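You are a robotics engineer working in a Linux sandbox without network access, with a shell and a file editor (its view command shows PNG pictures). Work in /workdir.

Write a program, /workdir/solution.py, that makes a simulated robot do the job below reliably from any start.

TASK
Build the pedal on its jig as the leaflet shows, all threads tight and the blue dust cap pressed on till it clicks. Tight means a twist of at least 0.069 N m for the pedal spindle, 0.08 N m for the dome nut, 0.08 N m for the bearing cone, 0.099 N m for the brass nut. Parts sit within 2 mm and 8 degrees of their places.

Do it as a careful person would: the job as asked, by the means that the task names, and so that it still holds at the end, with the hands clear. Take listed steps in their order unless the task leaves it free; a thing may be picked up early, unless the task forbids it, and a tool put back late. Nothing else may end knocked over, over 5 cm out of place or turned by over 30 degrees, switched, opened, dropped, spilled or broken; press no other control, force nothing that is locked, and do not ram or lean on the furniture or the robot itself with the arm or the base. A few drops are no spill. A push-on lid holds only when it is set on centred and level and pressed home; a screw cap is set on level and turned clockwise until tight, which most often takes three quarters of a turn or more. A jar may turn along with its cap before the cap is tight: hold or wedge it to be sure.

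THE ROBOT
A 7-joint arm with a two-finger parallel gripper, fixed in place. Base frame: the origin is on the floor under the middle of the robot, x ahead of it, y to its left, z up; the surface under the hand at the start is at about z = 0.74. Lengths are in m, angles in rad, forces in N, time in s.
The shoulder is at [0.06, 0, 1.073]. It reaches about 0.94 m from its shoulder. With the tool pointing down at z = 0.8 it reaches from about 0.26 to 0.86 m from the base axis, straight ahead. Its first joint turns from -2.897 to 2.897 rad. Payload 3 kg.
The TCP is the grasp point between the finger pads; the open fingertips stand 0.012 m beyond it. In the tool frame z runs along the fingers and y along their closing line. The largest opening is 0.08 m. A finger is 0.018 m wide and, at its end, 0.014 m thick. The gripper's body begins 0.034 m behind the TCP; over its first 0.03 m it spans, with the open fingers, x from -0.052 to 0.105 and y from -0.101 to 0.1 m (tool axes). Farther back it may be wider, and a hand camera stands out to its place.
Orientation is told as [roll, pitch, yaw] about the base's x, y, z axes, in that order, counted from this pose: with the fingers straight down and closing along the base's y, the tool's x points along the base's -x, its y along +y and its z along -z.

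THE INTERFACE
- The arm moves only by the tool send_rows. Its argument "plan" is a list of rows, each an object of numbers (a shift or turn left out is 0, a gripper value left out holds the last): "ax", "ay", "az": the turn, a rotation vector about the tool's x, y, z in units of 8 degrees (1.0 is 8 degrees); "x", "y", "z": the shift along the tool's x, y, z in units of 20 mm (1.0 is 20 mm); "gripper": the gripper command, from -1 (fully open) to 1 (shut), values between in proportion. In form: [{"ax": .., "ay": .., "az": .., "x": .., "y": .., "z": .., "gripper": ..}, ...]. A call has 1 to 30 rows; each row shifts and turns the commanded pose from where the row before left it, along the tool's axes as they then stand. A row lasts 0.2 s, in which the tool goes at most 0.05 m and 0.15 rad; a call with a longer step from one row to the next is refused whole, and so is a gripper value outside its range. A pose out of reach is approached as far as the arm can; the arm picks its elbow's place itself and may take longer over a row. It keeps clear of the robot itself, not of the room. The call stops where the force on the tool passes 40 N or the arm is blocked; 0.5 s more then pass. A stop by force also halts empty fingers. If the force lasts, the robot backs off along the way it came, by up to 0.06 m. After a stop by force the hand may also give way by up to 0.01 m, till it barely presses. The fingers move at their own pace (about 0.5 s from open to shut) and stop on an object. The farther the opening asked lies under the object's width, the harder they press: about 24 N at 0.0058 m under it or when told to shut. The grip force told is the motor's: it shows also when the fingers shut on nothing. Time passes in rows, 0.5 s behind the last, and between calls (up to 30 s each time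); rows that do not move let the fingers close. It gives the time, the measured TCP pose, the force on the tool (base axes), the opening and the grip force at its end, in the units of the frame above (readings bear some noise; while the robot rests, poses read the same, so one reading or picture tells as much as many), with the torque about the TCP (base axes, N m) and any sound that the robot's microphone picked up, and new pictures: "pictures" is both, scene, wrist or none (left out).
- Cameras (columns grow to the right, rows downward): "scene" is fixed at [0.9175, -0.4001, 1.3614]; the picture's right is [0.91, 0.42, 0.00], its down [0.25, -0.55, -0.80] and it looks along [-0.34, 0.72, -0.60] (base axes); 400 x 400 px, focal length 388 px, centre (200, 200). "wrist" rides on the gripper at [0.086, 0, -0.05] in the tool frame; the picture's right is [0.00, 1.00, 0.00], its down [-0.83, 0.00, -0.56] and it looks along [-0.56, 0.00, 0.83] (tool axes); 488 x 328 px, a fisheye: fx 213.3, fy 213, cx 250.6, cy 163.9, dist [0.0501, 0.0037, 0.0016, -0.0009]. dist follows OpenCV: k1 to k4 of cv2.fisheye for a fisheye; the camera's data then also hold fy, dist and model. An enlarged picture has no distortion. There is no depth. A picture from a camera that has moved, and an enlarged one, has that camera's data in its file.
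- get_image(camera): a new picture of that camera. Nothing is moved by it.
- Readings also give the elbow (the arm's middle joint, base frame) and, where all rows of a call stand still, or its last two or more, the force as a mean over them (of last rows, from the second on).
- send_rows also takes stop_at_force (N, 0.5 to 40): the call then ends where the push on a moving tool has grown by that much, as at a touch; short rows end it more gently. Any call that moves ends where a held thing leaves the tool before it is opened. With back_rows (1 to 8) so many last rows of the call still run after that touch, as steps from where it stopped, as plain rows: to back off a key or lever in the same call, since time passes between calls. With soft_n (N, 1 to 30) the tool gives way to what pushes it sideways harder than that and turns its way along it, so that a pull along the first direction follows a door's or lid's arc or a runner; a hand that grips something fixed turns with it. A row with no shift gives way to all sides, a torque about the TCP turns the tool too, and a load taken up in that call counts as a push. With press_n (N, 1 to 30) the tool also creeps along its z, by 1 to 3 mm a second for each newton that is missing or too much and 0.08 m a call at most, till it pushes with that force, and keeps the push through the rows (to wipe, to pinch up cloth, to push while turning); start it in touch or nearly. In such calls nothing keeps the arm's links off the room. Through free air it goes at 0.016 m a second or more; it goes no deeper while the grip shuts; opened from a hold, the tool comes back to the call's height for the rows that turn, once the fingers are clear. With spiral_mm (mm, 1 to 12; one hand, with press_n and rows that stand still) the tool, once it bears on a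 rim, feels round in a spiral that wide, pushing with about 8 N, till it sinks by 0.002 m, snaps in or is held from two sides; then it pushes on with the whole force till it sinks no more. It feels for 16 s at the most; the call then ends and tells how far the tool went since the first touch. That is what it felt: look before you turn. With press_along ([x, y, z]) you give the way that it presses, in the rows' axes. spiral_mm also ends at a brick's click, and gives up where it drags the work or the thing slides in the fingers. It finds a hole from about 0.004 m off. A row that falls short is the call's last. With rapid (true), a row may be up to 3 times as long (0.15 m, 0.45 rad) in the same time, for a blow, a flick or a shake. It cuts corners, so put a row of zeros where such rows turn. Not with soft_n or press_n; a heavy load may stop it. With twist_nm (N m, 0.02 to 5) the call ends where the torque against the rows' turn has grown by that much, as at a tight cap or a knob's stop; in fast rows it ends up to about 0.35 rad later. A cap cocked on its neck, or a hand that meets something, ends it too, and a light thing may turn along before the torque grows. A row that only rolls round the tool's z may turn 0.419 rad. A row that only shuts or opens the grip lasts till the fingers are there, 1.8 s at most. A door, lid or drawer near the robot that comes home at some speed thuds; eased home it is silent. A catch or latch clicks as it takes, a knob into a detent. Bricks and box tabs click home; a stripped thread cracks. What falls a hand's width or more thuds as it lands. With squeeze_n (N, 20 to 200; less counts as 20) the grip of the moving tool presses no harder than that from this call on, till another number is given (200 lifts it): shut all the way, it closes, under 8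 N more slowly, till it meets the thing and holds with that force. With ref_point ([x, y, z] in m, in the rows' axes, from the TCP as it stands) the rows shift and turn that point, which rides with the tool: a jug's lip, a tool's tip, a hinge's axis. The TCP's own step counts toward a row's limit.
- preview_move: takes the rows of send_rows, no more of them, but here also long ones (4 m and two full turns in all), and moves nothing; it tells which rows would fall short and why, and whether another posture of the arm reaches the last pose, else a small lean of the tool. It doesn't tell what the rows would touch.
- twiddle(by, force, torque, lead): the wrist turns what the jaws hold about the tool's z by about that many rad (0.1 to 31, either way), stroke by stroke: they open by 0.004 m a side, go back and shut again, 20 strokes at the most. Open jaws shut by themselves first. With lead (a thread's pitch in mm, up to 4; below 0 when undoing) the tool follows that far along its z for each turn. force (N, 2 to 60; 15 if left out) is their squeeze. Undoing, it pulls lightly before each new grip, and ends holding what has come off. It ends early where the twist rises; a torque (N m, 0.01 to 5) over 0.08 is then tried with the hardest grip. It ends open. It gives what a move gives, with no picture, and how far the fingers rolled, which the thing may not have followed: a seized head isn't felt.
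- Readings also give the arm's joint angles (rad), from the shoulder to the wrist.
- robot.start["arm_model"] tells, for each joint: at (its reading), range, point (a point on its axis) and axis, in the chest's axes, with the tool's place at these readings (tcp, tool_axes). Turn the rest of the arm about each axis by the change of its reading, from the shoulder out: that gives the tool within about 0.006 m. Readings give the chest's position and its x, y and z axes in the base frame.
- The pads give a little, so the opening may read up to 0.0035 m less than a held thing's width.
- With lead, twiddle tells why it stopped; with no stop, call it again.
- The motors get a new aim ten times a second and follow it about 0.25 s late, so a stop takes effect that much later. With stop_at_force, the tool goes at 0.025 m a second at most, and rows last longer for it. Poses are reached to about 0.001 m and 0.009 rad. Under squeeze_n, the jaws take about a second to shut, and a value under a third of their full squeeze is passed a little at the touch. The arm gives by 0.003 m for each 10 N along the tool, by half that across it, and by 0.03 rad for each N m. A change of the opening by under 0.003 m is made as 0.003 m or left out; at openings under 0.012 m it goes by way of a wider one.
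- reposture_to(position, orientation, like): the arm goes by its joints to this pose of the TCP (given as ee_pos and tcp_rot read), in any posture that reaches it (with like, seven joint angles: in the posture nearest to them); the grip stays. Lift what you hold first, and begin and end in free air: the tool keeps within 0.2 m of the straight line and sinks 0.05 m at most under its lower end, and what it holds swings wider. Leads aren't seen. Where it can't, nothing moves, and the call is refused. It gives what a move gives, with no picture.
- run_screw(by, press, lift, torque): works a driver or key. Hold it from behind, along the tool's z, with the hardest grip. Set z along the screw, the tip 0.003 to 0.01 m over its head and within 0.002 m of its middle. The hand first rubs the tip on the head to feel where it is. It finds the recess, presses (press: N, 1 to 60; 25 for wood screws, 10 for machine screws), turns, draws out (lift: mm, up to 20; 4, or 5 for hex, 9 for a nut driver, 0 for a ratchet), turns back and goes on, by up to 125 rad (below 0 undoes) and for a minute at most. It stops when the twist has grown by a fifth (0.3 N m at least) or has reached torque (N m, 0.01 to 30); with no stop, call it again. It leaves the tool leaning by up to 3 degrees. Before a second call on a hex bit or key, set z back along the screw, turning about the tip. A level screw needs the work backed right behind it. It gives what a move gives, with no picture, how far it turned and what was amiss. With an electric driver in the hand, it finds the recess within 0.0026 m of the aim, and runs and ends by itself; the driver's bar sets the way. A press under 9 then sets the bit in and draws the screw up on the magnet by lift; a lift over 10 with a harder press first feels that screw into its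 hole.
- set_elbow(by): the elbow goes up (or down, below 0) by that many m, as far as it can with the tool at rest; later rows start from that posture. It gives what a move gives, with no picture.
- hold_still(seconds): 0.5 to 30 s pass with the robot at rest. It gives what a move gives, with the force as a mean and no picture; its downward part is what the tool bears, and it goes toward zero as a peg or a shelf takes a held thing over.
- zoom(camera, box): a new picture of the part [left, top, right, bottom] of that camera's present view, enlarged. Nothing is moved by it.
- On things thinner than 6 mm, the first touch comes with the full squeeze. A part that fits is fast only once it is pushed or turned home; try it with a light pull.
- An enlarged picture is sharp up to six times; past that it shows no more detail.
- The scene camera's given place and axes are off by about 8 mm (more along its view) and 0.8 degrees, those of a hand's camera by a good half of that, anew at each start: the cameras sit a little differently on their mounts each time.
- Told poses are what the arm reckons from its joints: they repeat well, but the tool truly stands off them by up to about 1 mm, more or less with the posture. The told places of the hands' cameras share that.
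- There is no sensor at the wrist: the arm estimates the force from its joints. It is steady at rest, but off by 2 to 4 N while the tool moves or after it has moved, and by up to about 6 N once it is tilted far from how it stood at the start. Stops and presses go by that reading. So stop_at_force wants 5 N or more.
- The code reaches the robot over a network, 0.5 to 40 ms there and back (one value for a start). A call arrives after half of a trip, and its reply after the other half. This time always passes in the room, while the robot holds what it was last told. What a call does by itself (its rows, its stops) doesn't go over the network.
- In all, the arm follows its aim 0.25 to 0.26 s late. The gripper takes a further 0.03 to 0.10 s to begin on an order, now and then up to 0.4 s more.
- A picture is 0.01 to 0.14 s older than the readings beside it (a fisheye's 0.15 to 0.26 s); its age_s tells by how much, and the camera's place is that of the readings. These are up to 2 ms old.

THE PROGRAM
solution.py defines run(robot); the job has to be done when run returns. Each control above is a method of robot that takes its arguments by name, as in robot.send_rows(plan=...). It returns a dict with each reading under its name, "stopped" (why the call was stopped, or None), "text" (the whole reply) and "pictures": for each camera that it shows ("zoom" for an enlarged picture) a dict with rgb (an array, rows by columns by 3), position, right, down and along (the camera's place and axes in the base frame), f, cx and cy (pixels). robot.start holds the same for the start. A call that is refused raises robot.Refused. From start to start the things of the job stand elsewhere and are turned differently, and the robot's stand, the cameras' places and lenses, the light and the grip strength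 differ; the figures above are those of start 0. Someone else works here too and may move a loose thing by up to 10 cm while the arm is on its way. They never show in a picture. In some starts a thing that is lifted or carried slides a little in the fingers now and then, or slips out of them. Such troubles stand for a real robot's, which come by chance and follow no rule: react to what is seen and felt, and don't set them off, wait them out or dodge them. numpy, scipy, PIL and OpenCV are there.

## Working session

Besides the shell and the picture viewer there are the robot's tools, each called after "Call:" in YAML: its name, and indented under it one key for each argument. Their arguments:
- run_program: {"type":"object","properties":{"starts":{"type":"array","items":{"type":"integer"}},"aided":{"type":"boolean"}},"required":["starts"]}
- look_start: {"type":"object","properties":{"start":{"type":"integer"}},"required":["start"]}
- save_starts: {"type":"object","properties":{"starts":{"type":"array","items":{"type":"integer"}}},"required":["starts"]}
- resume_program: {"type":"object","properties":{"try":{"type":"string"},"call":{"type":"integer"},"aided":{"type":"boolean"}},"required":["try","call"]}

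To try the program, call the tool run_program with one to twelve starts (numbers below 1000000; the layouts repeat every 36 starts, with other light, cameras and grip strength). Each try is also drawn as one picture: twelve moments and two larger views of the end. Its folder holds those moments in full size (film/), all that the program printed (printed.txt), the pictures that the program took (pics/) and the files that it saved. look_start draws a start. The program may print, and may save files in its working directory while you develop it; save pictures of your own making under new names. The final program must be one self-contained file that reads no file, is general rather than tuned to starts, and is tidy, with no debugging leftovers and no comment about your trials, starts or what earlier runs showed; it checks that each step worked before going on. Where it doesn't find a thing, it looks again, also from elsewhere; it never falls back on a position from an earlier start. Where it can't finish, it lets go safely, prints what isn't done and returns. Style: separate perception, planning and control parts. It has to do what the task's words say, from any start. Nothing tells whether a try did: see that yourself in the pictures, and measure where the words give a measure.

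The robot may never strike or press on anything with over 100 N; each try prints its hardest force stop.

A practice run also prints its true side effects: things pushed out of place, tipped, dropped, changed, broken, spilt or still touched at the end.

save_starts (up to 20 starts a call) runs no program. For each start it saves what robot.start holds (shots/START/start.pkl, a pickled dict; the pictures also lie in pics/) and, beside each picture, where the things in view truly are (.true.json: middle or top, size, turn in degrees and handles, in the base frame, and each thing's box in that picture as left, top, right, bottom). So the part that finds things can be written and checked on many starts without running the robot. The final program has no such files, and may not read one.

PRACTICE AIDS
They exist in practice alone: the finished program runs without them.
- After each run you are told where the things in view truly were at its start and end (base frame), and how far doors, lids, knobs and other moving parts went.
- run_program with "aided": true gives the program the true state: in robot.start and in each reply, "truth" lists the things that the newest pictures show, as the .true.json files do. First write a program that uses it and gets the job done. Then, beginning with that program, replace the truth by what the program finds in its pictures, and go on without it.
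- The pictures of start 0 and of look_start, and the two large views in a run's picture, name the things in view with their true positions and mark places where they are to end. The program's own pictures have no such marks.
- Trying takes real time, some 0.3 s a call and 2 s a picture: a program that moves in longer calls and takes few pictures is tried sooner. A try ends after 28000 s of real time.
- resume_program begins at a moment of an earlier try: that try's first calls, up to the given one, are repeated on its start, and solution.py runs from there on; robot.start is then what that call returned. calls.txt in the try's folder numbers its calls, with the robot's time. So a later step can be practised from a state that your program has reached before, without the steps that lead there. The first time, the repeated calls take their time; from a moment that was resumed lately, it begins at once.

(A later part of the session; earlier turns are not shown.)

```bash
cd /workdir; ls; wc -l src/*.py
```

```text
__pycache__
data
dev
log.txt
m.png
m2.png
pics
runs
shots
solution.py
src
start0
   111 src/00_geometry.py
   181 src/10_shape.py
   150 src/12_models.py
   102 src/14_kinds.py
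    63 src/16_steps.py
   141 src/20_world.py
   175 src/30_view.py
   240 src/32_fit.py
   148 src/34_search.py
   169 src/36_bench.py
   108 src/38_close.py
   109 src/40_kin.py
   138 src/42_space.py
   427 src/44_grasp.py
   143 src/60_arm.py
   103 src/62_hand.py
   200 src/64_scout.py
   303 src/66_build.py
  3011 total
```

```bash
cd /workdir; cat src/40_kin.py src/42_space.py; cat /tmp/t.py
```

```text
# ----------------------------------------------------------------------------------------------
# Planning
# ----------------------------------------------------------------------------------------------

DOWN = np.diag([-1.0, 1.0, -1.0])


def tool_axes(yaw, lean=0.0):
    """The tool's axes with the camera facing `yaw` and the fingers leaning that way by `lean`."""
    return rot(yaw * Z) @ rot(-lean * Y) @ DOWN


def facing(tool):
    """The heading in which the hand's camera looks."""
    return heading(np.cross(tool.R[:, 1], Z))


class Kinematics:
    def __init__(self, start):
        model = start['arm_model']
        chest = Pose(start['chest position'], np.array(start['chest axes'], float).T)
        self.zero = np.array(model['at'], float)
        self.low, self.high = (np.array(model['range'], float) + [0.06, -0.06]).T
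        self.low[3] = max(self.low[3], 0.56)
        self.points = chest(np.array(model['point'], float))
        self.directions = unit(np.array(model['axis'], float)) @ chest.R.T
        self.tool = chest @ Pose(model['tcp'], Rotation.from_matrix(np.array(model['tool_axes']).T).as_matrix())
        self.shoulder = self.points[0]

    def chain(self, joints):
        """Point and direction of each joint's axis, and the tool's pose."""
        R, p = np.eye(3), np.zeros(3)
        points, axes = np.empty((7, 3)), np.empty((7, 3))
        for i, angle in enumerate(joints - self.zero):
            points[i], axes[i] = R @ self.points[i] + p, R @ self.directions[i]
            R = R @ rot(self.directions[i] * angle)
            p = points[i] - R @ self.points[i]
        return points, axes, Pose(p, R) @ self.tool

    def axes(self, joints):
        return self.chain(joints)[:2]

    def limbs(self, joints):
        """Ends and radii of rods that fill the forearm, the bar along its side and the wrist."""
        points, axes, tool = self.chain(joints)
        wrist, back, side = points[5], -axes[4], axes[5]
        return ((wrist + 0.384 * back, wrist + 0.2 * back, 0.068), (wrist + 0.2 * back, wrist, 0.058),
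                (wrist + 0.22 * back + 0.025 * side, wrist + 0.085 * side, 0.06),
                (wrist - 0.01 * side, wrist + 0.085 * side, 0.06), (wrist, tool([0, 0, -0.207]), 0.06))

    def solve(self, target, seed, tidy=0.0, rounds=40):
        """Joint angles near the seed that reach the target, or None. `tidy` pulls the elbow upright."""
        q = np.array(seed, float)
        low, high = np.minimum(self.low, q), np.maximum(self.high, q)
        for i in range(rounds):
            points, axes, tool = self.chain(q)
            error = np.r_[target.p - tool.p, 0.3 * cv2.Rodrigues(target.R @ tool.R.T)[0].ravel()]
            pull = np.zeros(7)
            pull[2] = -tidy * q[2] if i < 10 else 0
            if error @ error < 1e-8 and abs(pull[2]) < 0.01:
                return q
            J = np.vstack([np.cross(axes, tool.p - points).T, 0.3 * axes.T])
            for _ in range(3):
                inverse = J.T @ np.linalg.inv(J @ J.T + 1e-4 * np.eye(6))
                step = inverse @ (error - J @ pull) + pull
                stuck = ((q <= low) & (step < 0)) | ((q >= high) & (step > 0))
                if not stuck.any():
                    break
                J[:, stuck], pull[stuck] = 0, 0
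            q = np.clip(q + step * min(1, 0.5 / max(np.abs(step).max(), 1e-9)), low, high)
        return None

    def within_reach(self, target):
        """A quick test that is a little too generous."""
        flange = target.p - 0.207 * target.R[:, 2] - self.shoulder
        axial = flange @ target.R[:, 2]
        return math.hypot(axial, math.sqrt(max(flange @ flange - axial ** 2, 0)) - 0.088) < 0.7185

    def posture(self, target):
        """An elbow-up posture for the target, or None."""
        if not self.within_reach(target):
            return None
        wrist = target.p - 0.207 * target.R[:, 2] - self.shoulder
        bearing, span = heading(wrist), np.clip(np.hypot(*wrist[:2]), 0.35, 0.8)
        lift, bend = np.interp(span, [0.4, 0.6, 0.8], [0.1, 0.55, 1.2]), np.interp(span, [0.4, 0.6, 0.8], [2.5, 1.9, 0.7])
        roll = wrap(bearing - facing(target) + 0.785) - 0.785
        for swing in (0.0, 0.8, -0.8):
            seed = np.clip([bearing - swing, lift, swing, bend, 0, math.pi - lift - bend, roll], self.low, self.high)
            q = self.solve(target, seed, 0.5 if swing == 0 else 0.0)
            if q is not None:
                return q
        return None

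    def raised(self, joints):
        """The posture with the hand upright and high over the bench, at the same bearing and roll."""
        return np.array([heading(self.chain(joints)[0][5] - self.shoulder), 0, 0, 1.8, 0, math.pi - 1.8, joints[6]])

    def follow(self, joints, poses):
        """The postures in which the arm passes through the poses, or None if it cannot."""
        postures = []
        for pose in poses:
            q = self.solve(pose, joints, rounds=12)
            if q is None or np.abs(q - joints).max() > 0.7:
                return None
            postures.append(q)
            joints = q
        return postures



def strain(joints):
    """The cost of a posture that is fully stretched, tightly folded, rolled far or locked in the wrist."""
    excess = np.maximum(np.abs(joints[[3, 4, 6]] - [1.8, 0, -0.785]) - [0.95, 1.6, 2.6], 0).sum()
    return 3 * (excess + abs(math.sin(joints[4])) * max(0, 1 - abs(joints[5]) / 0.35))


def slowly(poses):
    """Poses a short step apart that lead from the first of the given ones through the others."""
    return [pose for a, b in zip(poses, poses[1:]) for pose in between(a, b, 0.01, 0.13)]


def descent(top, goal):
    """Poses that lead down to the goal, slowly over the last stretch."""
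    near = goal.toward(top, min(1, 0.05 / max(top.gap(goal)[0], MM)))
    return between(top, near, 0.03, 0.13) + slowly([near, goal])


class Space:
    """The bench as an obstacle to the hand, the arm and what the hand holds."""

    def __init__(self, world, kinematics, bodies):
        self.world, self.kinematics = world, kinematics
        self.bodies = bodies
        self.ceiling = world.level + 0.45
        cloud = np.vstack([np.zeros((0, 3))] + [pose(shape.skin) for shape, pose in bodies])
        self.cloud = cloud[np.argsort(cloud[:, 2])]
        self.heights = self.cloud[:, 2].copy()

    def touches(self, shape, pose, margin, floor_margin=None):
        corners = pose(shape.hull)
        low, high = corners.min(0) - margin, corners.max(0) + margin
        if low[2] < self.world.level + 0.015:
            if (corners[:, 2] - self.world.floor(corners)).min() < (margin if floor_margin is None else floor_margin):
                return True
        near = self.cloud[slice(*np.searchsorted(self.heights, [low[2], high[2]]))]
        near = near[(near[:, 0] > low[0]) & (near[:, 0] < high[0])]
        near = (near[(near[:, 1] > low[1]) & (near[:, 1] < high[1])] - pose.p) @ pose.R
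        near = near[((near > shape.low - margin) & (near < shape.high + margin)).all(1)]
        return len(near) > 0 and shape.distance(near).min() < margin

    def hand_fits(self, tool, opening, margin=MM):
        """Whether the fingers keep the margin, and the rest of the hand a little more."""
        floor_margin = margin if margin > 4 * MM else min(0.55 * margin, 0.9 * MM)
        return not (any(self.touches(FINGERS[side], tool @ Pose(side * opening / 2 * Y), margin, floor_margin)
                        for side in FINGERS) or self.touches(HAND, tool, margin + 1.5 * MM))

    def arm_fits(self, joints):
        """Whether the arm clears the things on the bench and the wall, with the elbow not behind its own stand."""
        if joints[1] < -0.55:
            return False
        for a, b, radius in self.kinematics.limbs(joints):
            if min(self.world.wall_distance(a), self.world.wall_distance(b)) < radius:
                return False
            lowest = min(a[2], b[2]) - radius
            near = self.cloud[np.searchsorted(self.heights, lowest):] - a
            share = np.clip(near @ (b - a) / ((b - a) @ (b - a)), 0, 1)
            if lowest < self.world.level or (np.linalg.norm(near - np.outer(share, b - a), axis=1) < radius).any():
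                return False
        return True

    def posture(self, tool):
        """A posture that reaches the pose with the arm clear of everything, or None."""
        joints = self.kinematics.posture(tool)
        return joints if joints is not None and self.arm_fits(joints) else None

    def passable(self, tool, openings, load, margin):
        """`load` is the shape and the hold of what the hand carries, or None. It gets room to slide down."""
        sags = (0, min(1.2 * margin, 0.014)) if load else ()
        return (all(self.hand_fits(tool, opening, margin) for opening in openings)
                and not any(self.touches(load[0], (tool @ load[1]).shifted(-sag * Z), 0.7 * margin) for sag in sags))

    def route(self, start, joints, goal, goal_joints, openings, load):
        """The poses that lead up, those that lead across as low as is safe, and those that lead down to the goal."""
        turn, change = wrap(facing(goal) - facing(start)), goal_joints - joints
        turn += 2 * math.pi * round((change[0] + change[2] - change[6] - turn) / (2 * math.pi))
        unturned = Pose(goal.p, rot(-turn * Z) @ goal.R)
        distance, angle = start.gap(unturned)
        sweep = np.linalg.norm((goal.p - start.p)[:2]) + 0.12 * (abs(turn) + angle)
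        margin = np.clip(0.3 * sweep, MM, 12 * MM)

        def crossing(height, shares):
            rise = np.maximum(height - np.array([start.p[2], goal.p[2]]), 0)
            return [start.toward(unturned, s).turned(s * turn * Z).shifted(rise @ [1 - s, s] * Z) for s in shares]

        for height in np.arange(min(start.p[2], goal.p[2]), max(goal.p[2], start.p[2], self.ceiling) + 0.01, 0.01):
            if all(self.passable(tool, openings, load, margin) for tool in crossing(height, steps(sweep, 0.015))):
                break
        across = crossing(height, steps(max(distance / 0.036, (abs(turn) + angle) / 0.135), 1))
        up = between(start, across[0], 0.03, 1) + across[:1] if height > start.p[2] else []
        return up, across[1:], across[-1:] + descent(across[-1], goal) if height > goal.p[2] else []

    def ladder(self, pose, joints, openings, load):
        """Poses that lead up from one, each with its posture. They go aside where the joints are at their limits."""
        def rung(goal):
            postures = self.kinematics.follow(joints, [goal])
            return postures and (self.arm_fits(postures[0]) or not self.arm_fits(joints)) and (goal, postures[0])

        def easing():
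            asides = [pose.shifted(0.015 * along(angle * DEG)) for angle in range(0, 360, 30)]
            asides += [pose.turned(0.08 * axis) for axis in (X, -X, Y, -Y, Z, -Z)]
            rungs = sorted(filter(None, map(rung, asides)), key=lambda aside: strain(aside[1]))
            return next(((aside, posture) for aside, posture in rungs if strain(posture) < strain(joints) - 0.002 and all(
                self.passable(pose.toward(aside, share), openings, load, 3 * MM) for share in (0.5, 1))), None)

        yield pose, joints
        while pose.p[2] < self.ceiling and (onward := rung(pose.shifted(0.02 * Z)) or easing()):
            pose, joints = onward
            yield onward

    def free(self, a, b, openings, load):
        """Whether the joints can turn evenly from one posture to another with room to spare."""
        postures = (a + share * (b - a) for share in steps(np.abs(b - a).max(), 0.06))
        return all(self.passable(self.kinematics.chain(posture)[2].shifted(-0.02 * Z), openings, load, 0.025)
                   and self.arm_fits(posture) for posture in postures)

    def exit(self, rungs, openings, load):
        """The number of a ladder's first rung from which the arm can be raised freely, or None."""
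        return next((i for i, (_, joints) in enumerate(rungs)
                     if self.free(joints, self.kinematics.raised(joints), openings, load)), None)

    def traps(self, pose, joints):
        """Whether a posture is so strained that the arm could not be raised from it."""
        return strain(joints) > 0 and self.exit(self.ladder(pose, joints, [0.04], None), [0.04], None) is None

    def swing(self, start, joints, goal, goal_joints, openings, load):
        """Poses that lead up, postures through which the joints then turn freely, and poses that lead down; or None."""
        def way(i, j, *postures):
            return [pose for pose, _ in up[:i + 1]], [*postures, down[j][1]], [pose for pose, _ in down[j::-1]]

        up, down = (list(self.ladder(*end, openings, load)) for end in ((start, joints), (goal, goal_joints)))
        for height in np.arange(max(start.p[2], goal.p[2]), max(start.p[2], goal.p[2], self.ceiling) + 0.02, 0.02):
            i, j = (np.argmin([abs(pose.p[2] - height) for pose, _ in rungs]) for rungs in (up, down))
            if self.free(up[i][1], down[j][1], openings, load):
                return way(i, j)
        i, j = self.exit(up, openings, load), self.exit(down, openings, load)
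        raised = None not in (i, j) and [self.kinematics.raised(rung[1]) for rung in (up[i], down[j])]
        return way(i, j, *raised) if raised and self.free(*raised, openings, load) else None
import sys; sys.path.insert(0,'/workdir/dev')
from r1 import *
np.set_printoptions(precision=2,suppress=True,linewidth=200)
run='039_start223'
w,pl=getplanner(run,6); c=next(cases(run,ns=[60])); w=c['w']; pl.world=w; part=c['part']; part.pose=c['out']; K=pl.kinematics
sp=pl.space([part]); alone=Space(w,K,[(part.shape,part.pose)])
for cost,pose,g in sorted(pl.candidates(part.kind,part.pose),key=rating):
    T=pose@g.hold.inv()
    if abs(g.hold(g.contact)[2]-.004)>1e-4 or g.contact[2]<.055 or not pl.room(sp,[T.shifted(h*Z) for h in (0,.03,.05,.08,.12)],g.width): continue
    top=T.shifted(.028*Z); q=K.posture(top)
    if q is None: continue
    t=time.time(); L=list(sp.ladder(top,q,[.04],None))
    print('%.1f'%cost,'w%d f%d l%d'%(g.width*1e3,facing(T)/DEG,np.sign(-T.R[2,0])*round(lean_of(T)/DEG)),q,sp.arm_fits(q),sp.exit(L,[.04],None),len(L),L[-1][0].p,L[-1][1],'%.1f'%(time.time()-t))
t=time.time(); print(desc(w,pl.transfer(part)),time.time()-t)
t=time.time(); print(desc(w,pl.fitting(part,STEPS[6],EASY)),time.time()-t)
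```

```bash
cd /workdir; cat src/44_grasp.py
```

```text
@dataclass(eq=False)
class Grip:
    """One way in which the jaws can hold a kind of part."""

    hold: Pose          # the part in the tool's frame
    contact: np.ndarray     # the point of the part that lies between the pads
    width: float
    cost: float = 0


@dataclass
class Stop:
    """A place where the jaws open or shut, reached by a straight way down."""

    tool: Pose
    rise: float         # length of the way down
    opening: float
    joints: np.ndarray
    cost: float
    onward: list        # poses through which the tool goes on from there


@dataclass
class Plan:
    pose: Pose          # the part's pose as the grip takes it
    grip: Grip
    pick: Stop
    place: Stop

    @property
    def cost(self):
        return self.grip.cost + self.pick.cost + self.place.cost


# Points of the pad (tool's x and z, mm) that can take the contact, and what each costs.
PADS = ((0, 4, 0), (0, 8, 0.3), (4.5, 8.5, 0.9), (-4.5, 8.5, 0.9), (5, 9.3, 2), (-5, 9.3, 2), (0, 10.5, 3),
        (5.5, 10.3, 4), (-5.5, 10.3, 4))
# Gap between each open finger and the part, margin to other things, and what each costs.
ROOMS = ((5 * MM, 3.5 * MM, 0), (3 * MM, 1.6 * MM, 0.9), (4 * MM, 0.8 * MM, 2), (1.8 * MM, 0.8 * MM, 3))
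EASY, HARD, UTMOST = 6, 18, 40  # costs of plans that are taken at once, after a detour, and if nothing else helps
HOVER = 22          # mm over its mate at which a part is looked at; it may have slid down in the jaws
BLADE_GAP = 2.5 * MM    # between a part and the blade that comes down behind it


@functools.cache
def grips(kind):
    found = []
    for i, (line, width, points) in enumerate(kind.pinches):
        down = X if line[2] else -Z
        base = np.column_stack([np.cross(line, down), line, down])
        for j, point in enumerate(np.array(points) * MM):
            sides = (0, 180) if point[:2].any() else (0,)
            for lean, side in itertools.product(range(-180, 180, 5), sides):
                R = base @ rot(lean * DEG * Y) @ rot(side * DEG * Z)
                for x, z, cost in PADS:
                    hold = Pose(point - R @ [x * MM, 0, z * MM], R).inv()
                    found.append(Grip(hold, point, width * MM, 1.5 * i + 0.5 * j + cost))
    return found


def lean_of(tool):
    return math.acos(np.clip(-tool.R[2, 2], -1, 1))


def wrist_cost(joints):
    """Prefers postures with the last joint near the middle of its range and the arm at ease."""
    return 0.08 * (joints[6] + 0.785) ** 2 + 0.15 * joints[2] ** 2 + strain(joints)


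def cheapest_stop(stops):
    return min(filter(None, stops), key=lambda stop: stop.cost, default=None)


class Planner:
    """Finds grips that suit both the place where a part lies and the place where it is to go."""

    def __init__(self, world, kinematics, caution=0.0):
        self.world, self.kinematics = world, kinematics
        self.caution = caution  # room that the hand's body wants wherever it takes a part
        self.failures = []      # tool poses at which something went wrong

    def space(self, without=()):
        return Space(self.world, self.kinematics, self.world.bodies(without))

    def doubt(self, tool):
        """The cost of going where something went wrong before."""
        return sum(4 for failed in self.failures if np.dot(tool.gap(failed), (50, 3)) < 1)

    def fitting(self, part, step, limit=HARD, ignoring=()):
        """The best way to take a part straight to its step, or None."""
        space = self.space([part, *ignoring])
        return self.cheapest(space, part, lambda grip: self.lean_cost(grip, step.lean),
                             lambda grip: self.install(space, part, grip, step), limit)

    def transfer(self, part, ignoring=()):
        """The best way to take a part to a roomy spot and leave it there more upright, or None."""
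        space = self.space([part, *ignoring])
        spots = self.spots(part, space)
        plan = self.cheapest(space, part, lambda grip: self.landing(grip, part.kind)[0],
                             lambda grip: next(self.set_downs(space, part, grip, spots), None), 60)
        if plan and (plan.place.tool @ plan.grip.hold).tilt > 45 * DEG:
            least = math.inf
            for stop in itertools.islice(self.set_downs(space, part, plan.grip, spots), 30):
                pose = stop.tool @ plan.grip.hold
                cost = self.prospect(space, part, self.world.settled(part, pose) or pose)
                if cost + stop.cost < least:
                    plan.place, least = stop, cost + stop.cost
                if cost < 1:
                    break
        return plan

    def prospect(self, space, part, pose, depth=15):
        """How much dearer than in the open it will be to turn the part up from that pose."""
        def ending(grip):
            return self.lean_cost(grip) if part.kind.slender else self.landing(grip, part.kind)[0]

        alone = Space(self.world, self.kinematics, [(part.shape, pose)])
        options = sorted(((cost + ending(grip), seen_as, grip)
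                          for cost, seen_as, grip in self.candidates(part.kind, pose)), key=rating)
        feasible = (cost for cost, seen_as, grip in options[:depth] if self.pick(space, alone, seen_as, grip))
        return next(feasible, options[0][0] + 10) - options[0][0]

    def obstacle(self, part, step=None):
        """Another loose part without which this one could be moved, or fitted with ease; or None."""
        near = self.world.seat(step).p if step else part.centre
        others = [other for other in self.world.strays()
                  if other is not part and np.linalg.norm((other.centre - near)[:2]) < 0.16]
        for other in sorted(others, key=lambda other: np.linalg.norm(other.centre - near)):
            if self.fitting(part, step, EASY, [other]) if step else self.transfer(part, [other]):
                return other
        return None

    def awkward(self):
        """Rehearses the steps to come. Gives the stray parts that would be hard to take or in the way."""
        world = copy.copy(self.world)
        world.parts = [part if part in world.built else copy.copy(part) for part in world.parts]
        world.built = list(world.built)
        real, found = dict(zip(world.parts, self.world.parts)), []
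        rehearsal = Planner(world, self.kinematics, caution=9 * MM)
        for step in STEPS[len(world.built):]:
            part = world.part_for(step)
            if part in world.strays() and not rehearsal.fitting(part, step, EASY):
                found.append(rehearsal.obstacle(part, step) or part)
                found[-1].pose = None
            part.pose = world.seat(step)
            world.built.append(part)
        return [real[part] for part in found]

    def cheapest(self, space, part, least_cost, place, limit):
        """The best plan that costs less than the limit. `place` gives the stop where a grip ends."""
        alone = Space(self.world, self.kinematics, [(part.shape, part.pose)])
        place, best, patience = functools.cache(place), None, 20
        options = [(cost + least_cost(grip), pose, grip) for cost, pose, grip in self.candidates(part.kind, part.pose)]
        for bound, pose, grip in sorted(options, key=rating):
            if bound > limit or patience == 0:
                break
            pick = self.pick(space, alone, pose, grip)
            if pick and place(grip):
                plan, patience = Plan(pose, grip, pick, place(grip)), patience - 1
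                if plan.cost < limit:
                    best, limit = plan, plan.cost
        return best

    def candidates(self, kind, pose):
        """Grips of a part in that pose that keep the hand above the table, with their least costs."""
        if not kind.period:
            toward = pose.R[2] if 10 * DEG < pose.tilt < 170 * DEG else self.world.jig.pose.R[:, 0] @ pose.R
            pose = pose @ Pose(R=rot(heading(toward) * Z))
        options = grips(kind)
        tools = [grip.hold.inv() for grip in options]
        Rs, ps = np.array([tool.R for tool in tools]), np.array([tool.p for tool in tools])
        outline = np.vstack([HAND.hull, FINGERS[1].hull, FINGERS[-1].hull])
        found = []
        for twin in kind.twins:
            seen_as = pose @ twin
            ups = seen_as.R[2] @ Rs
            lean, slant = np.arccos(np.clip(-ups[:, 2], -1, 1)), np.arcsin(np.clip(np.abs(ups[:, 1]), 0, 1))
            low = (ups @ outline.T).min(1) + seen_as(ps)[:, 2]
            for i in np.flatnonzero((lean < 66 * DEG) & (slant < 32 * DEG) & (low > self.world.level + 0.4 * MM)):
                found.append((options[i].cost + self.pick_cost(lean[i], slant[i]), seen_as, options[i]))
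        return found

    @staticmethod
    def pick_cost(lean, slant):
        return (lean / (30 * DEG)) ** 2 + lean / (60 * DEG) + (slant / (15 * DEG)) ** 2

    @staticmethod
    def lean_cost(grip, lean=0):
        """The cost of a grip that holds the part upright with the hand at another lean (degrees) than that one."""
        off = abs(lean_of(grip.hold) / DEG - lean)
        return (off / 25) ** 2 + off / 30 + 0.4 * (off > 1) if off < (11 if lean else 96) else math.inf

    @staticmethod
    def room(space, tools, width):
        """The best opening with which the hand fits at all the poses, and its cost; or None."""
        def fitting(gap, margin, cost):
            opening = min(max(width + 2 * gap, 0.0125), 0.08)
            return all(space.hand_fits(tool, opening, margin) for tool in tools) and (opening, cost)

        tightest = fitting(*ROOMS[-1])
        return next(filter(None, itertools.starmap(fitting, ROOMS[:-1])), tightest) if tightest else None

    @staticmethod
    def shade(space, tool, points):
        """The share of the points that other things hide from the hand's camera."""
        return np.mean(hidden_from((tool @ CAMERA_MOUNT).p, points, space.bodies))

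    def stop(self, space, tool, rise, width, cost, onward=()):
        """The stop at a tool pose, if the hand and the arm can get down to it."""
        above = [tool.shifted(height * MM * Z) for height in (0, 7, 15, 30, 50, 80, 120)]
        room = self.kinematics.within_reach(tool) and self.room(space, above + list(onward), width)
        if not room:
            return None
        top = tool.shifted(rise * Z)
        joints = space.posture(top)
        postures = joints is not None and self.kinematics.follow(joints, between(top, tool, 0.05, 1) + list(onward))
        if not postures or not space.arm_fits(postures[-1]) or space.traps(top, joints):
            return None
        cost += room[1] + max(self.doubt(tool), self.doubt(top)) + max(map(wrist_cost, [joints, postures[-1]]))
        return Stop(tool, rise, room[0], joints, cost, onward)

    def pick(self, space, alone, pose, grip):
        tool, (shape, _) = pose @ grip.hold.inv(), alone.bodies[0]
        if not (self.kinematics.within_reach(tool) and space.hand_fits(tool, grip.width + 3.6 * MM, 0.8 * MM)
                and alone.hand_fits(tool, grip.width + 1.4 * MM, 0.4 * MM)):
            return None
        if self.caution and space.touches(HAND, tool, self.caution, 0):
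            return None
        rise = max(pose(shape.hull)[:, 2].max() - tool.p[2] + 0.022, 0.02)
        cost = self.pick_cost(lean_of(tool), math.asin(abs(tool.R[2, 1])))
        stop = self.stop(space, tool, rise, grip.width, cost)
        if stop is None or not all(alone.hand_fits(tool.shifted(s * rise * Z), stop.opening) for s in (0.25, 0.5, 0.75)):
            return None
        stop.cost += 3 * self.shade(space, tool.shifted(rise * Z), pose(shape.core[:12]))
        return stop

    def install(self, space, part, grip, step):
        """The best stop at which the hand can let a part go onto the pedal."""
        world = self.world
        depth = step.release - (step.deepest or step.seat)
        heights = step.release - depth * steps(depth, 2.5 if depth > 5 else 1)
        seats = [world.seat(step, height) for height in heights]
        crowd = Space(world, self.kinematics, [body for body in world.bodies(world.fixed()) if body in space.bodies])
        if any(crowd.touches(part.shape, seat, 3 * MM) for seat in seats[::-3]):
            return None
        if step.thread:
            return self.first_stroke(space, step, grip)
        found = []
        for turn in part.kind.turns[::1 if part.kind.period else 2]:
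            tools = [seat @ turn @ grip.hold.inv() for seat in seats]
            for gap, margin, _ in ROOMS:
                free = list(itertools.takewhile(lambda tool: space.hand_fits(tool, grip.width + 2 * gap, margin), tools))
                if free:
                    cost = 1.2 * (len(tools) - len(free)) / (len(tools) - 1) + self.lean_cost(grip, step.lean)
                    cost += 0.2 * abs(tools[0].R[:, 1] @ world.jig.pose.R[:, 0])
                    found.append((cost, free[-1], (step.entry + HOVER - heights[len(free) - 1]) * MM))
        best = None
        for cost, tool, rise in sorted(found, key=rating):
            stop = (best is None or cost < best.cost) and self.stop(space, tool, rise, grip.width, cost)
            if stop:
                stop.cost += self.shade(space, tool, seats[-1](part.shape.core[:12]))
                best = stop if best is None or stop.cost < best.cost else best
        return best

    def first_stroke(self, space, step, grip):
        """The stop at which a held part meets its thread, with room to give it the first turn."""
        tool = self.world.seat(step, step.thread.bites) @ grip.hold.inv()
        for extra, middles in enumerate(((0, 180), (90, 270), (45, 135, 225, 315))):
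            stop = self.stroke(space, step, tool, grip.width, middles)
            if stop:
                stop.cost += extra + self.lean_cost(grip, step.lean)
                return stop
        return None

    def screwing(self, space, step):
        """The stop from which the later strokes on a thread begin, at their lowest."""
        tool = Pose(self.world.seat(step, step.thread.level(step.seat)).p, tool_axes(0))
        return self.stroke(space, step, tool, KINDS[step.part].pinches[0][1] * MM, (0, 180))

    def stroke(self, space, step, tool, width, middles):
        """The best stop for a stroke about the thread's axis that is centred on one of the headings."""
        axis, found = self.world.seat(step).p, []
        for middle in middles:
            start = tool.turned((self.world.jig.pose.yaw + middle * DEG + SWEEP / 2 - facing(tool)) * Z, axis)
            turned = [start.turned(-share * SWEEP * Z, axis) for share in (0.25, 0.5, 0.75, 1)]
            found.append(self.stop(space, start, (step.entry + HOVER - step.thread.bites) * MM, width, 0, turned))
        return cheapest_stop(found)

    def pressing(self, space, step):
        """The stop at which the shut fingertips rest on top of a part that is in its seat."""
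        top = self.world.seat(step).p + (KINDS[step.part].shape.high[2] + TIPS) * Z
        found = [self.stop(space, Pose(top, tool_axes(yaw * DEG)), 0.02, 0, 0) for yaw in range(0, 360, 45)]
        return cheapest_stop(found)

    @staticmethod
    @functools.cache
    def landing(grip, kind):
        """The cost, the hand's lean and the TCP's height for setting a part down as upright as can be."""
        size = kind.shape.high - kind.shape.low
        leans = np.arange(-55, 56, 5) * DEG
        ups = np.stack([-np.sin(leans), 0 * leans, -np.cos(leans)], 1)
        resting = -(ups @ grip.hold(kind.shape.hull).T).min(1)
        lowest = np.minimum((ups @ HAND.hull.T).min(1) - 3 * MM, (ups @ FINGERS[1].hull.T).min(1) - 1.2 * MM)
        drops = np.maximum(-lowest - resting, 0)
        best = math.inf, 0, 0
        for i in np.flatnonzero(drops <= (3.5 * MM if size[2] < 0.035 else 0)):
            up = ups[i] @ grip.hold.R
            rest = kind.nearest_rest(up)
            topple, on_end = math.acos(min(1, rest @ up)) / DEG, abs(rest[2]) > 0.9
            stays = topple < (6 if on_end and size[2] > 0.035 else 26) and not (on_end and kind.slender)
            tilt = 1 - (abs(rest[2]) if kind.reversible else rest[2])
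            cost = 100 * (not stays) + 17 * tilt + 0.15 * topple + 0.5 * drops[i] / MM + (leans[i] / (30 * DEG)) ** 2
            best = min(best, (cost, leans[i], resting[i] + drops[i]))
        return best

    def spots(self, part, space):
        """Bare places on the table within easy reach, roomiest first."""
        world, points = self.world, self.world.jig.pose(0.02 * lattice(19, 15, 0))

        def distance(others):
            return cKDTree(np.reshape(others, (-1, 3))[:, :2]).query(points[:, :2])[0]

        edge = np.array([cv2.pointPolygonTest(np.float32(world.table[:, :2]), point[:2], True) for point in points])
        gap, tall = distance(space.cloud) - part.shape.radius / 2, distance(space.cloud[space.heights > world.level + 0.04])
        reach, from_jig = distance(self.kinematics.shoulder), distance(world.jig.pose.p)
        merit = np.minimum(gap, 0.05) + 0.5 * np.minimum(tall, 0.11) + 0.4 * np.minimum(edge, 0.09) - 0.03 * from_jig \
            - 0.4 * np.maximum(np.abs(reach - 0.57) - 0.1, 0)
        if part.shape.high[2] > 0.04:
            merit += 0.5 * np.minimum(distance([other.centre for other in world.strays() if other is not part]), 0.13)
        if part.pose is not None and part.uprightness(part.pose) > 0.9:
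            merit[distance(part.centre) < 0.05] -= 0.1
        merit[(edge < 0.045) | (gap < 0.02) | (from_jig < 0.1) | (reach > 0.76)] = -np.inf
        found = []
        while len(found) < 6 and merit.max() > -np.inf:
            found.append(points[merit.argmax()])
            merit[np.linalg.norm(points - found[-1], axis=1) < 0.045] = -np.inf
        return found

    def set_downs(self, space, part, grip, spots):
        """The stops at which the hand can leave a part on the table, spot by spot, the better ones first."""
        cost, lean, height = self.landing(grip, part.kind)
        for rank, spot in enumerate(spots if cost < math.inf else []):
            found = []
            for yaw in heading(spot - self.kinematics.shoulder) + np.arange(-180, 180, 30) * DEG:
                tool = Pose(spot + (height + 0.3 * MM) * Z, tool_axes(yaw, lean))
                tool = tool.shifted((spot - (tool @ grip.hold)(part.shape.centre)) * [1, 1, 0])
                found.append(self.stop(space, tool, 0.02, grip.width, cost + 0.3 * rank))
            yield from sorted(filter(None, found), key=lambda stop: stop.cost)

    def refuge(self, part, grip, peg):
        """A stop at which a held part goes back into the pose that it had on its peg, or else onto a bare spot."""
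        space = self.space()
        stops = [self.stop(space, peg @ turn @ grip.hold.inv(), 0.04, grip.width, 0) for turn in part.kind.turns if peg]
        return cheapest_stop(stops) or next(self.set_downs(space, part, grip, self.spots(part, space)), None)

    def sweep(self, part, paddle):
        """The best way to take a reflector and push a small part with it to where the jaws can reach that."""
        space = self.space([part, paddle])
        pushes = sorted(self.pushes(space, part, paddle.shape), key=rating)

        def place(grip):
            stops = (self.stop(space, start @ turn @ grip.hold.inv(), 0.025, grip.width, cost,
                               [start.shifted(s * push) @ turn @ grip.hold.inv() for s in (0.25, 0.5, 0.75, 1)])
                     for cost, start, push in pushes for turn in paddle.kind.turns)
            return cheapest_stop(itertools.islice(filter(None, stops), 4))

        return self.cheapest(self.space([paddle]), paddle, lambda grip: pushes[0][0], place, UTMOST) if pushes else None

    def pushes(self, space, part, blade):
        """Straight pushes with a blade that free a part: their cost, the blade's first pose and its shift."""
        floor, gap = self.world.floor(part.centre), BLADE_GAP
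        for angle in np.arange(0, 360, 10) * DEG:
            way, side = along(angle), along(angle + math.pi / 2)
            behind = part.centre + way * (((part.pose(part.shape.hull) - part.centre) @ way).min() - gap - blade.high[0])
            starts = [(abs(off) / 2, upright([*(behind + off * MM * side)[:2], floor + 1.5 * MM], angle))
                      for off in (0, 2, -2, 4, -4)]
            for length in np.arange(5, 65, 5) * MM:
                starts = [(cost, start) for cost, start in starts if not any(
                    space.touches(blade, start.shifted(d * way), MM, 0) for d in (length + gap, length - 5 * MM))]
                end = part.pose.shifted(length * way)
                if not starts or space.touches(part.shape, end.shifted(1.5 * MM * Z), 0.4 * MM, 0):
                    break
                floors = self.world.floor(end(part.shape.centre) + 4 * MM * lattice(1, 1, 0))
                if np.ptp(floors) < MM:
                    dearer = self.prospect(space, part, end.shifted((floors[0] - floor) * Z), 500)
                    if dearer < 10:
                        extra = dearer + 20 * length + 4 * (floors[0] < floor)
                        yield from ((cost + extra, start, (length + gap) * way) for cost, start in starts)
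                    if dearer < 3:
                        break

    def station(self, space, eye, yaw, lean=0.0):
        """A tool pose and posture with the camera at a point, or as little nearer the robot as need be."""
        R = tool_axes(yaw, lean)
        inward = unit((self.kinematics.shoulder - eye) * [1, 1, 0])
        for shift in (0, 0.03, 0.06, -0.03, 0.1, -0.06, 0.15, -0.1, 0.2, -0.15, -0.2, -0.26):
            tool = Pose(eye + shift * inward - R @ CAMERA_MOUNT.p, R)
            joints = space.posture(tool) if space.hand_fits(tool, 0.08, 12 * MM) else None
            if joints is not None:
                return tool, joints
        return None

    def viewpoint(self, space, points, joints, other_eyes=()):
        """A tool pose and posture for a clear, near look at the points, from another side than the other eyes."""
        centre, top = points.mean(0), points[:, 2].max()
        options = []
        for yaw, (back, lean), height in itertools.product(
                np.arange(0, 360, 20) * DEG, ((0.01, 0), (0.06, 0), (0.06, 20), (0, -15)), (0.035, 0.07, 0.11, 0.16, 0.22)):
            tool = Pose([*(centre - back * along(yaw))[:2], top + height], tool_axes(yaw, lean * DEG))
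            sight = (tool @ CAMERA_MOUNT).p - centre
            cost = 14 * np.linalg.norm(sight) + abs(lean) / 40 + 3 * max(0, 0.6 - unit(sight)[2])
            for other_eye in other_eyes:
                apart = math.acos(np.clip(unit(sight) @ unit(other_eye - centre), -1, 1))
                cost += 5 * max(0, 0.75 - apart) + 0.3 * apart
            options.append((cost, tool))
        best = math.inf, None
        for cost, tool in sorted(options, key=rating):
            way_down = (space.hand_fits(tool.shifted(height * Z), 0.08, 10 * MM) for height in (0, 0.03, 0.06))
            if cost < best[0] and self.kinematics.within_reach(tool) and all(way_down):
                cost += 5 * self.shade(space, tool, points) + self.doubt(tool)
                posture = space.posture(tool) if cost < best[0] else None
                if posture is not None and not space.traps(tool, posture):
                    cost += 0.15 * abs(posture - joints).max() + strain(posture)
                    best = min(best, (cost, (tool, posture)), key=rating)
        return best[1]
```

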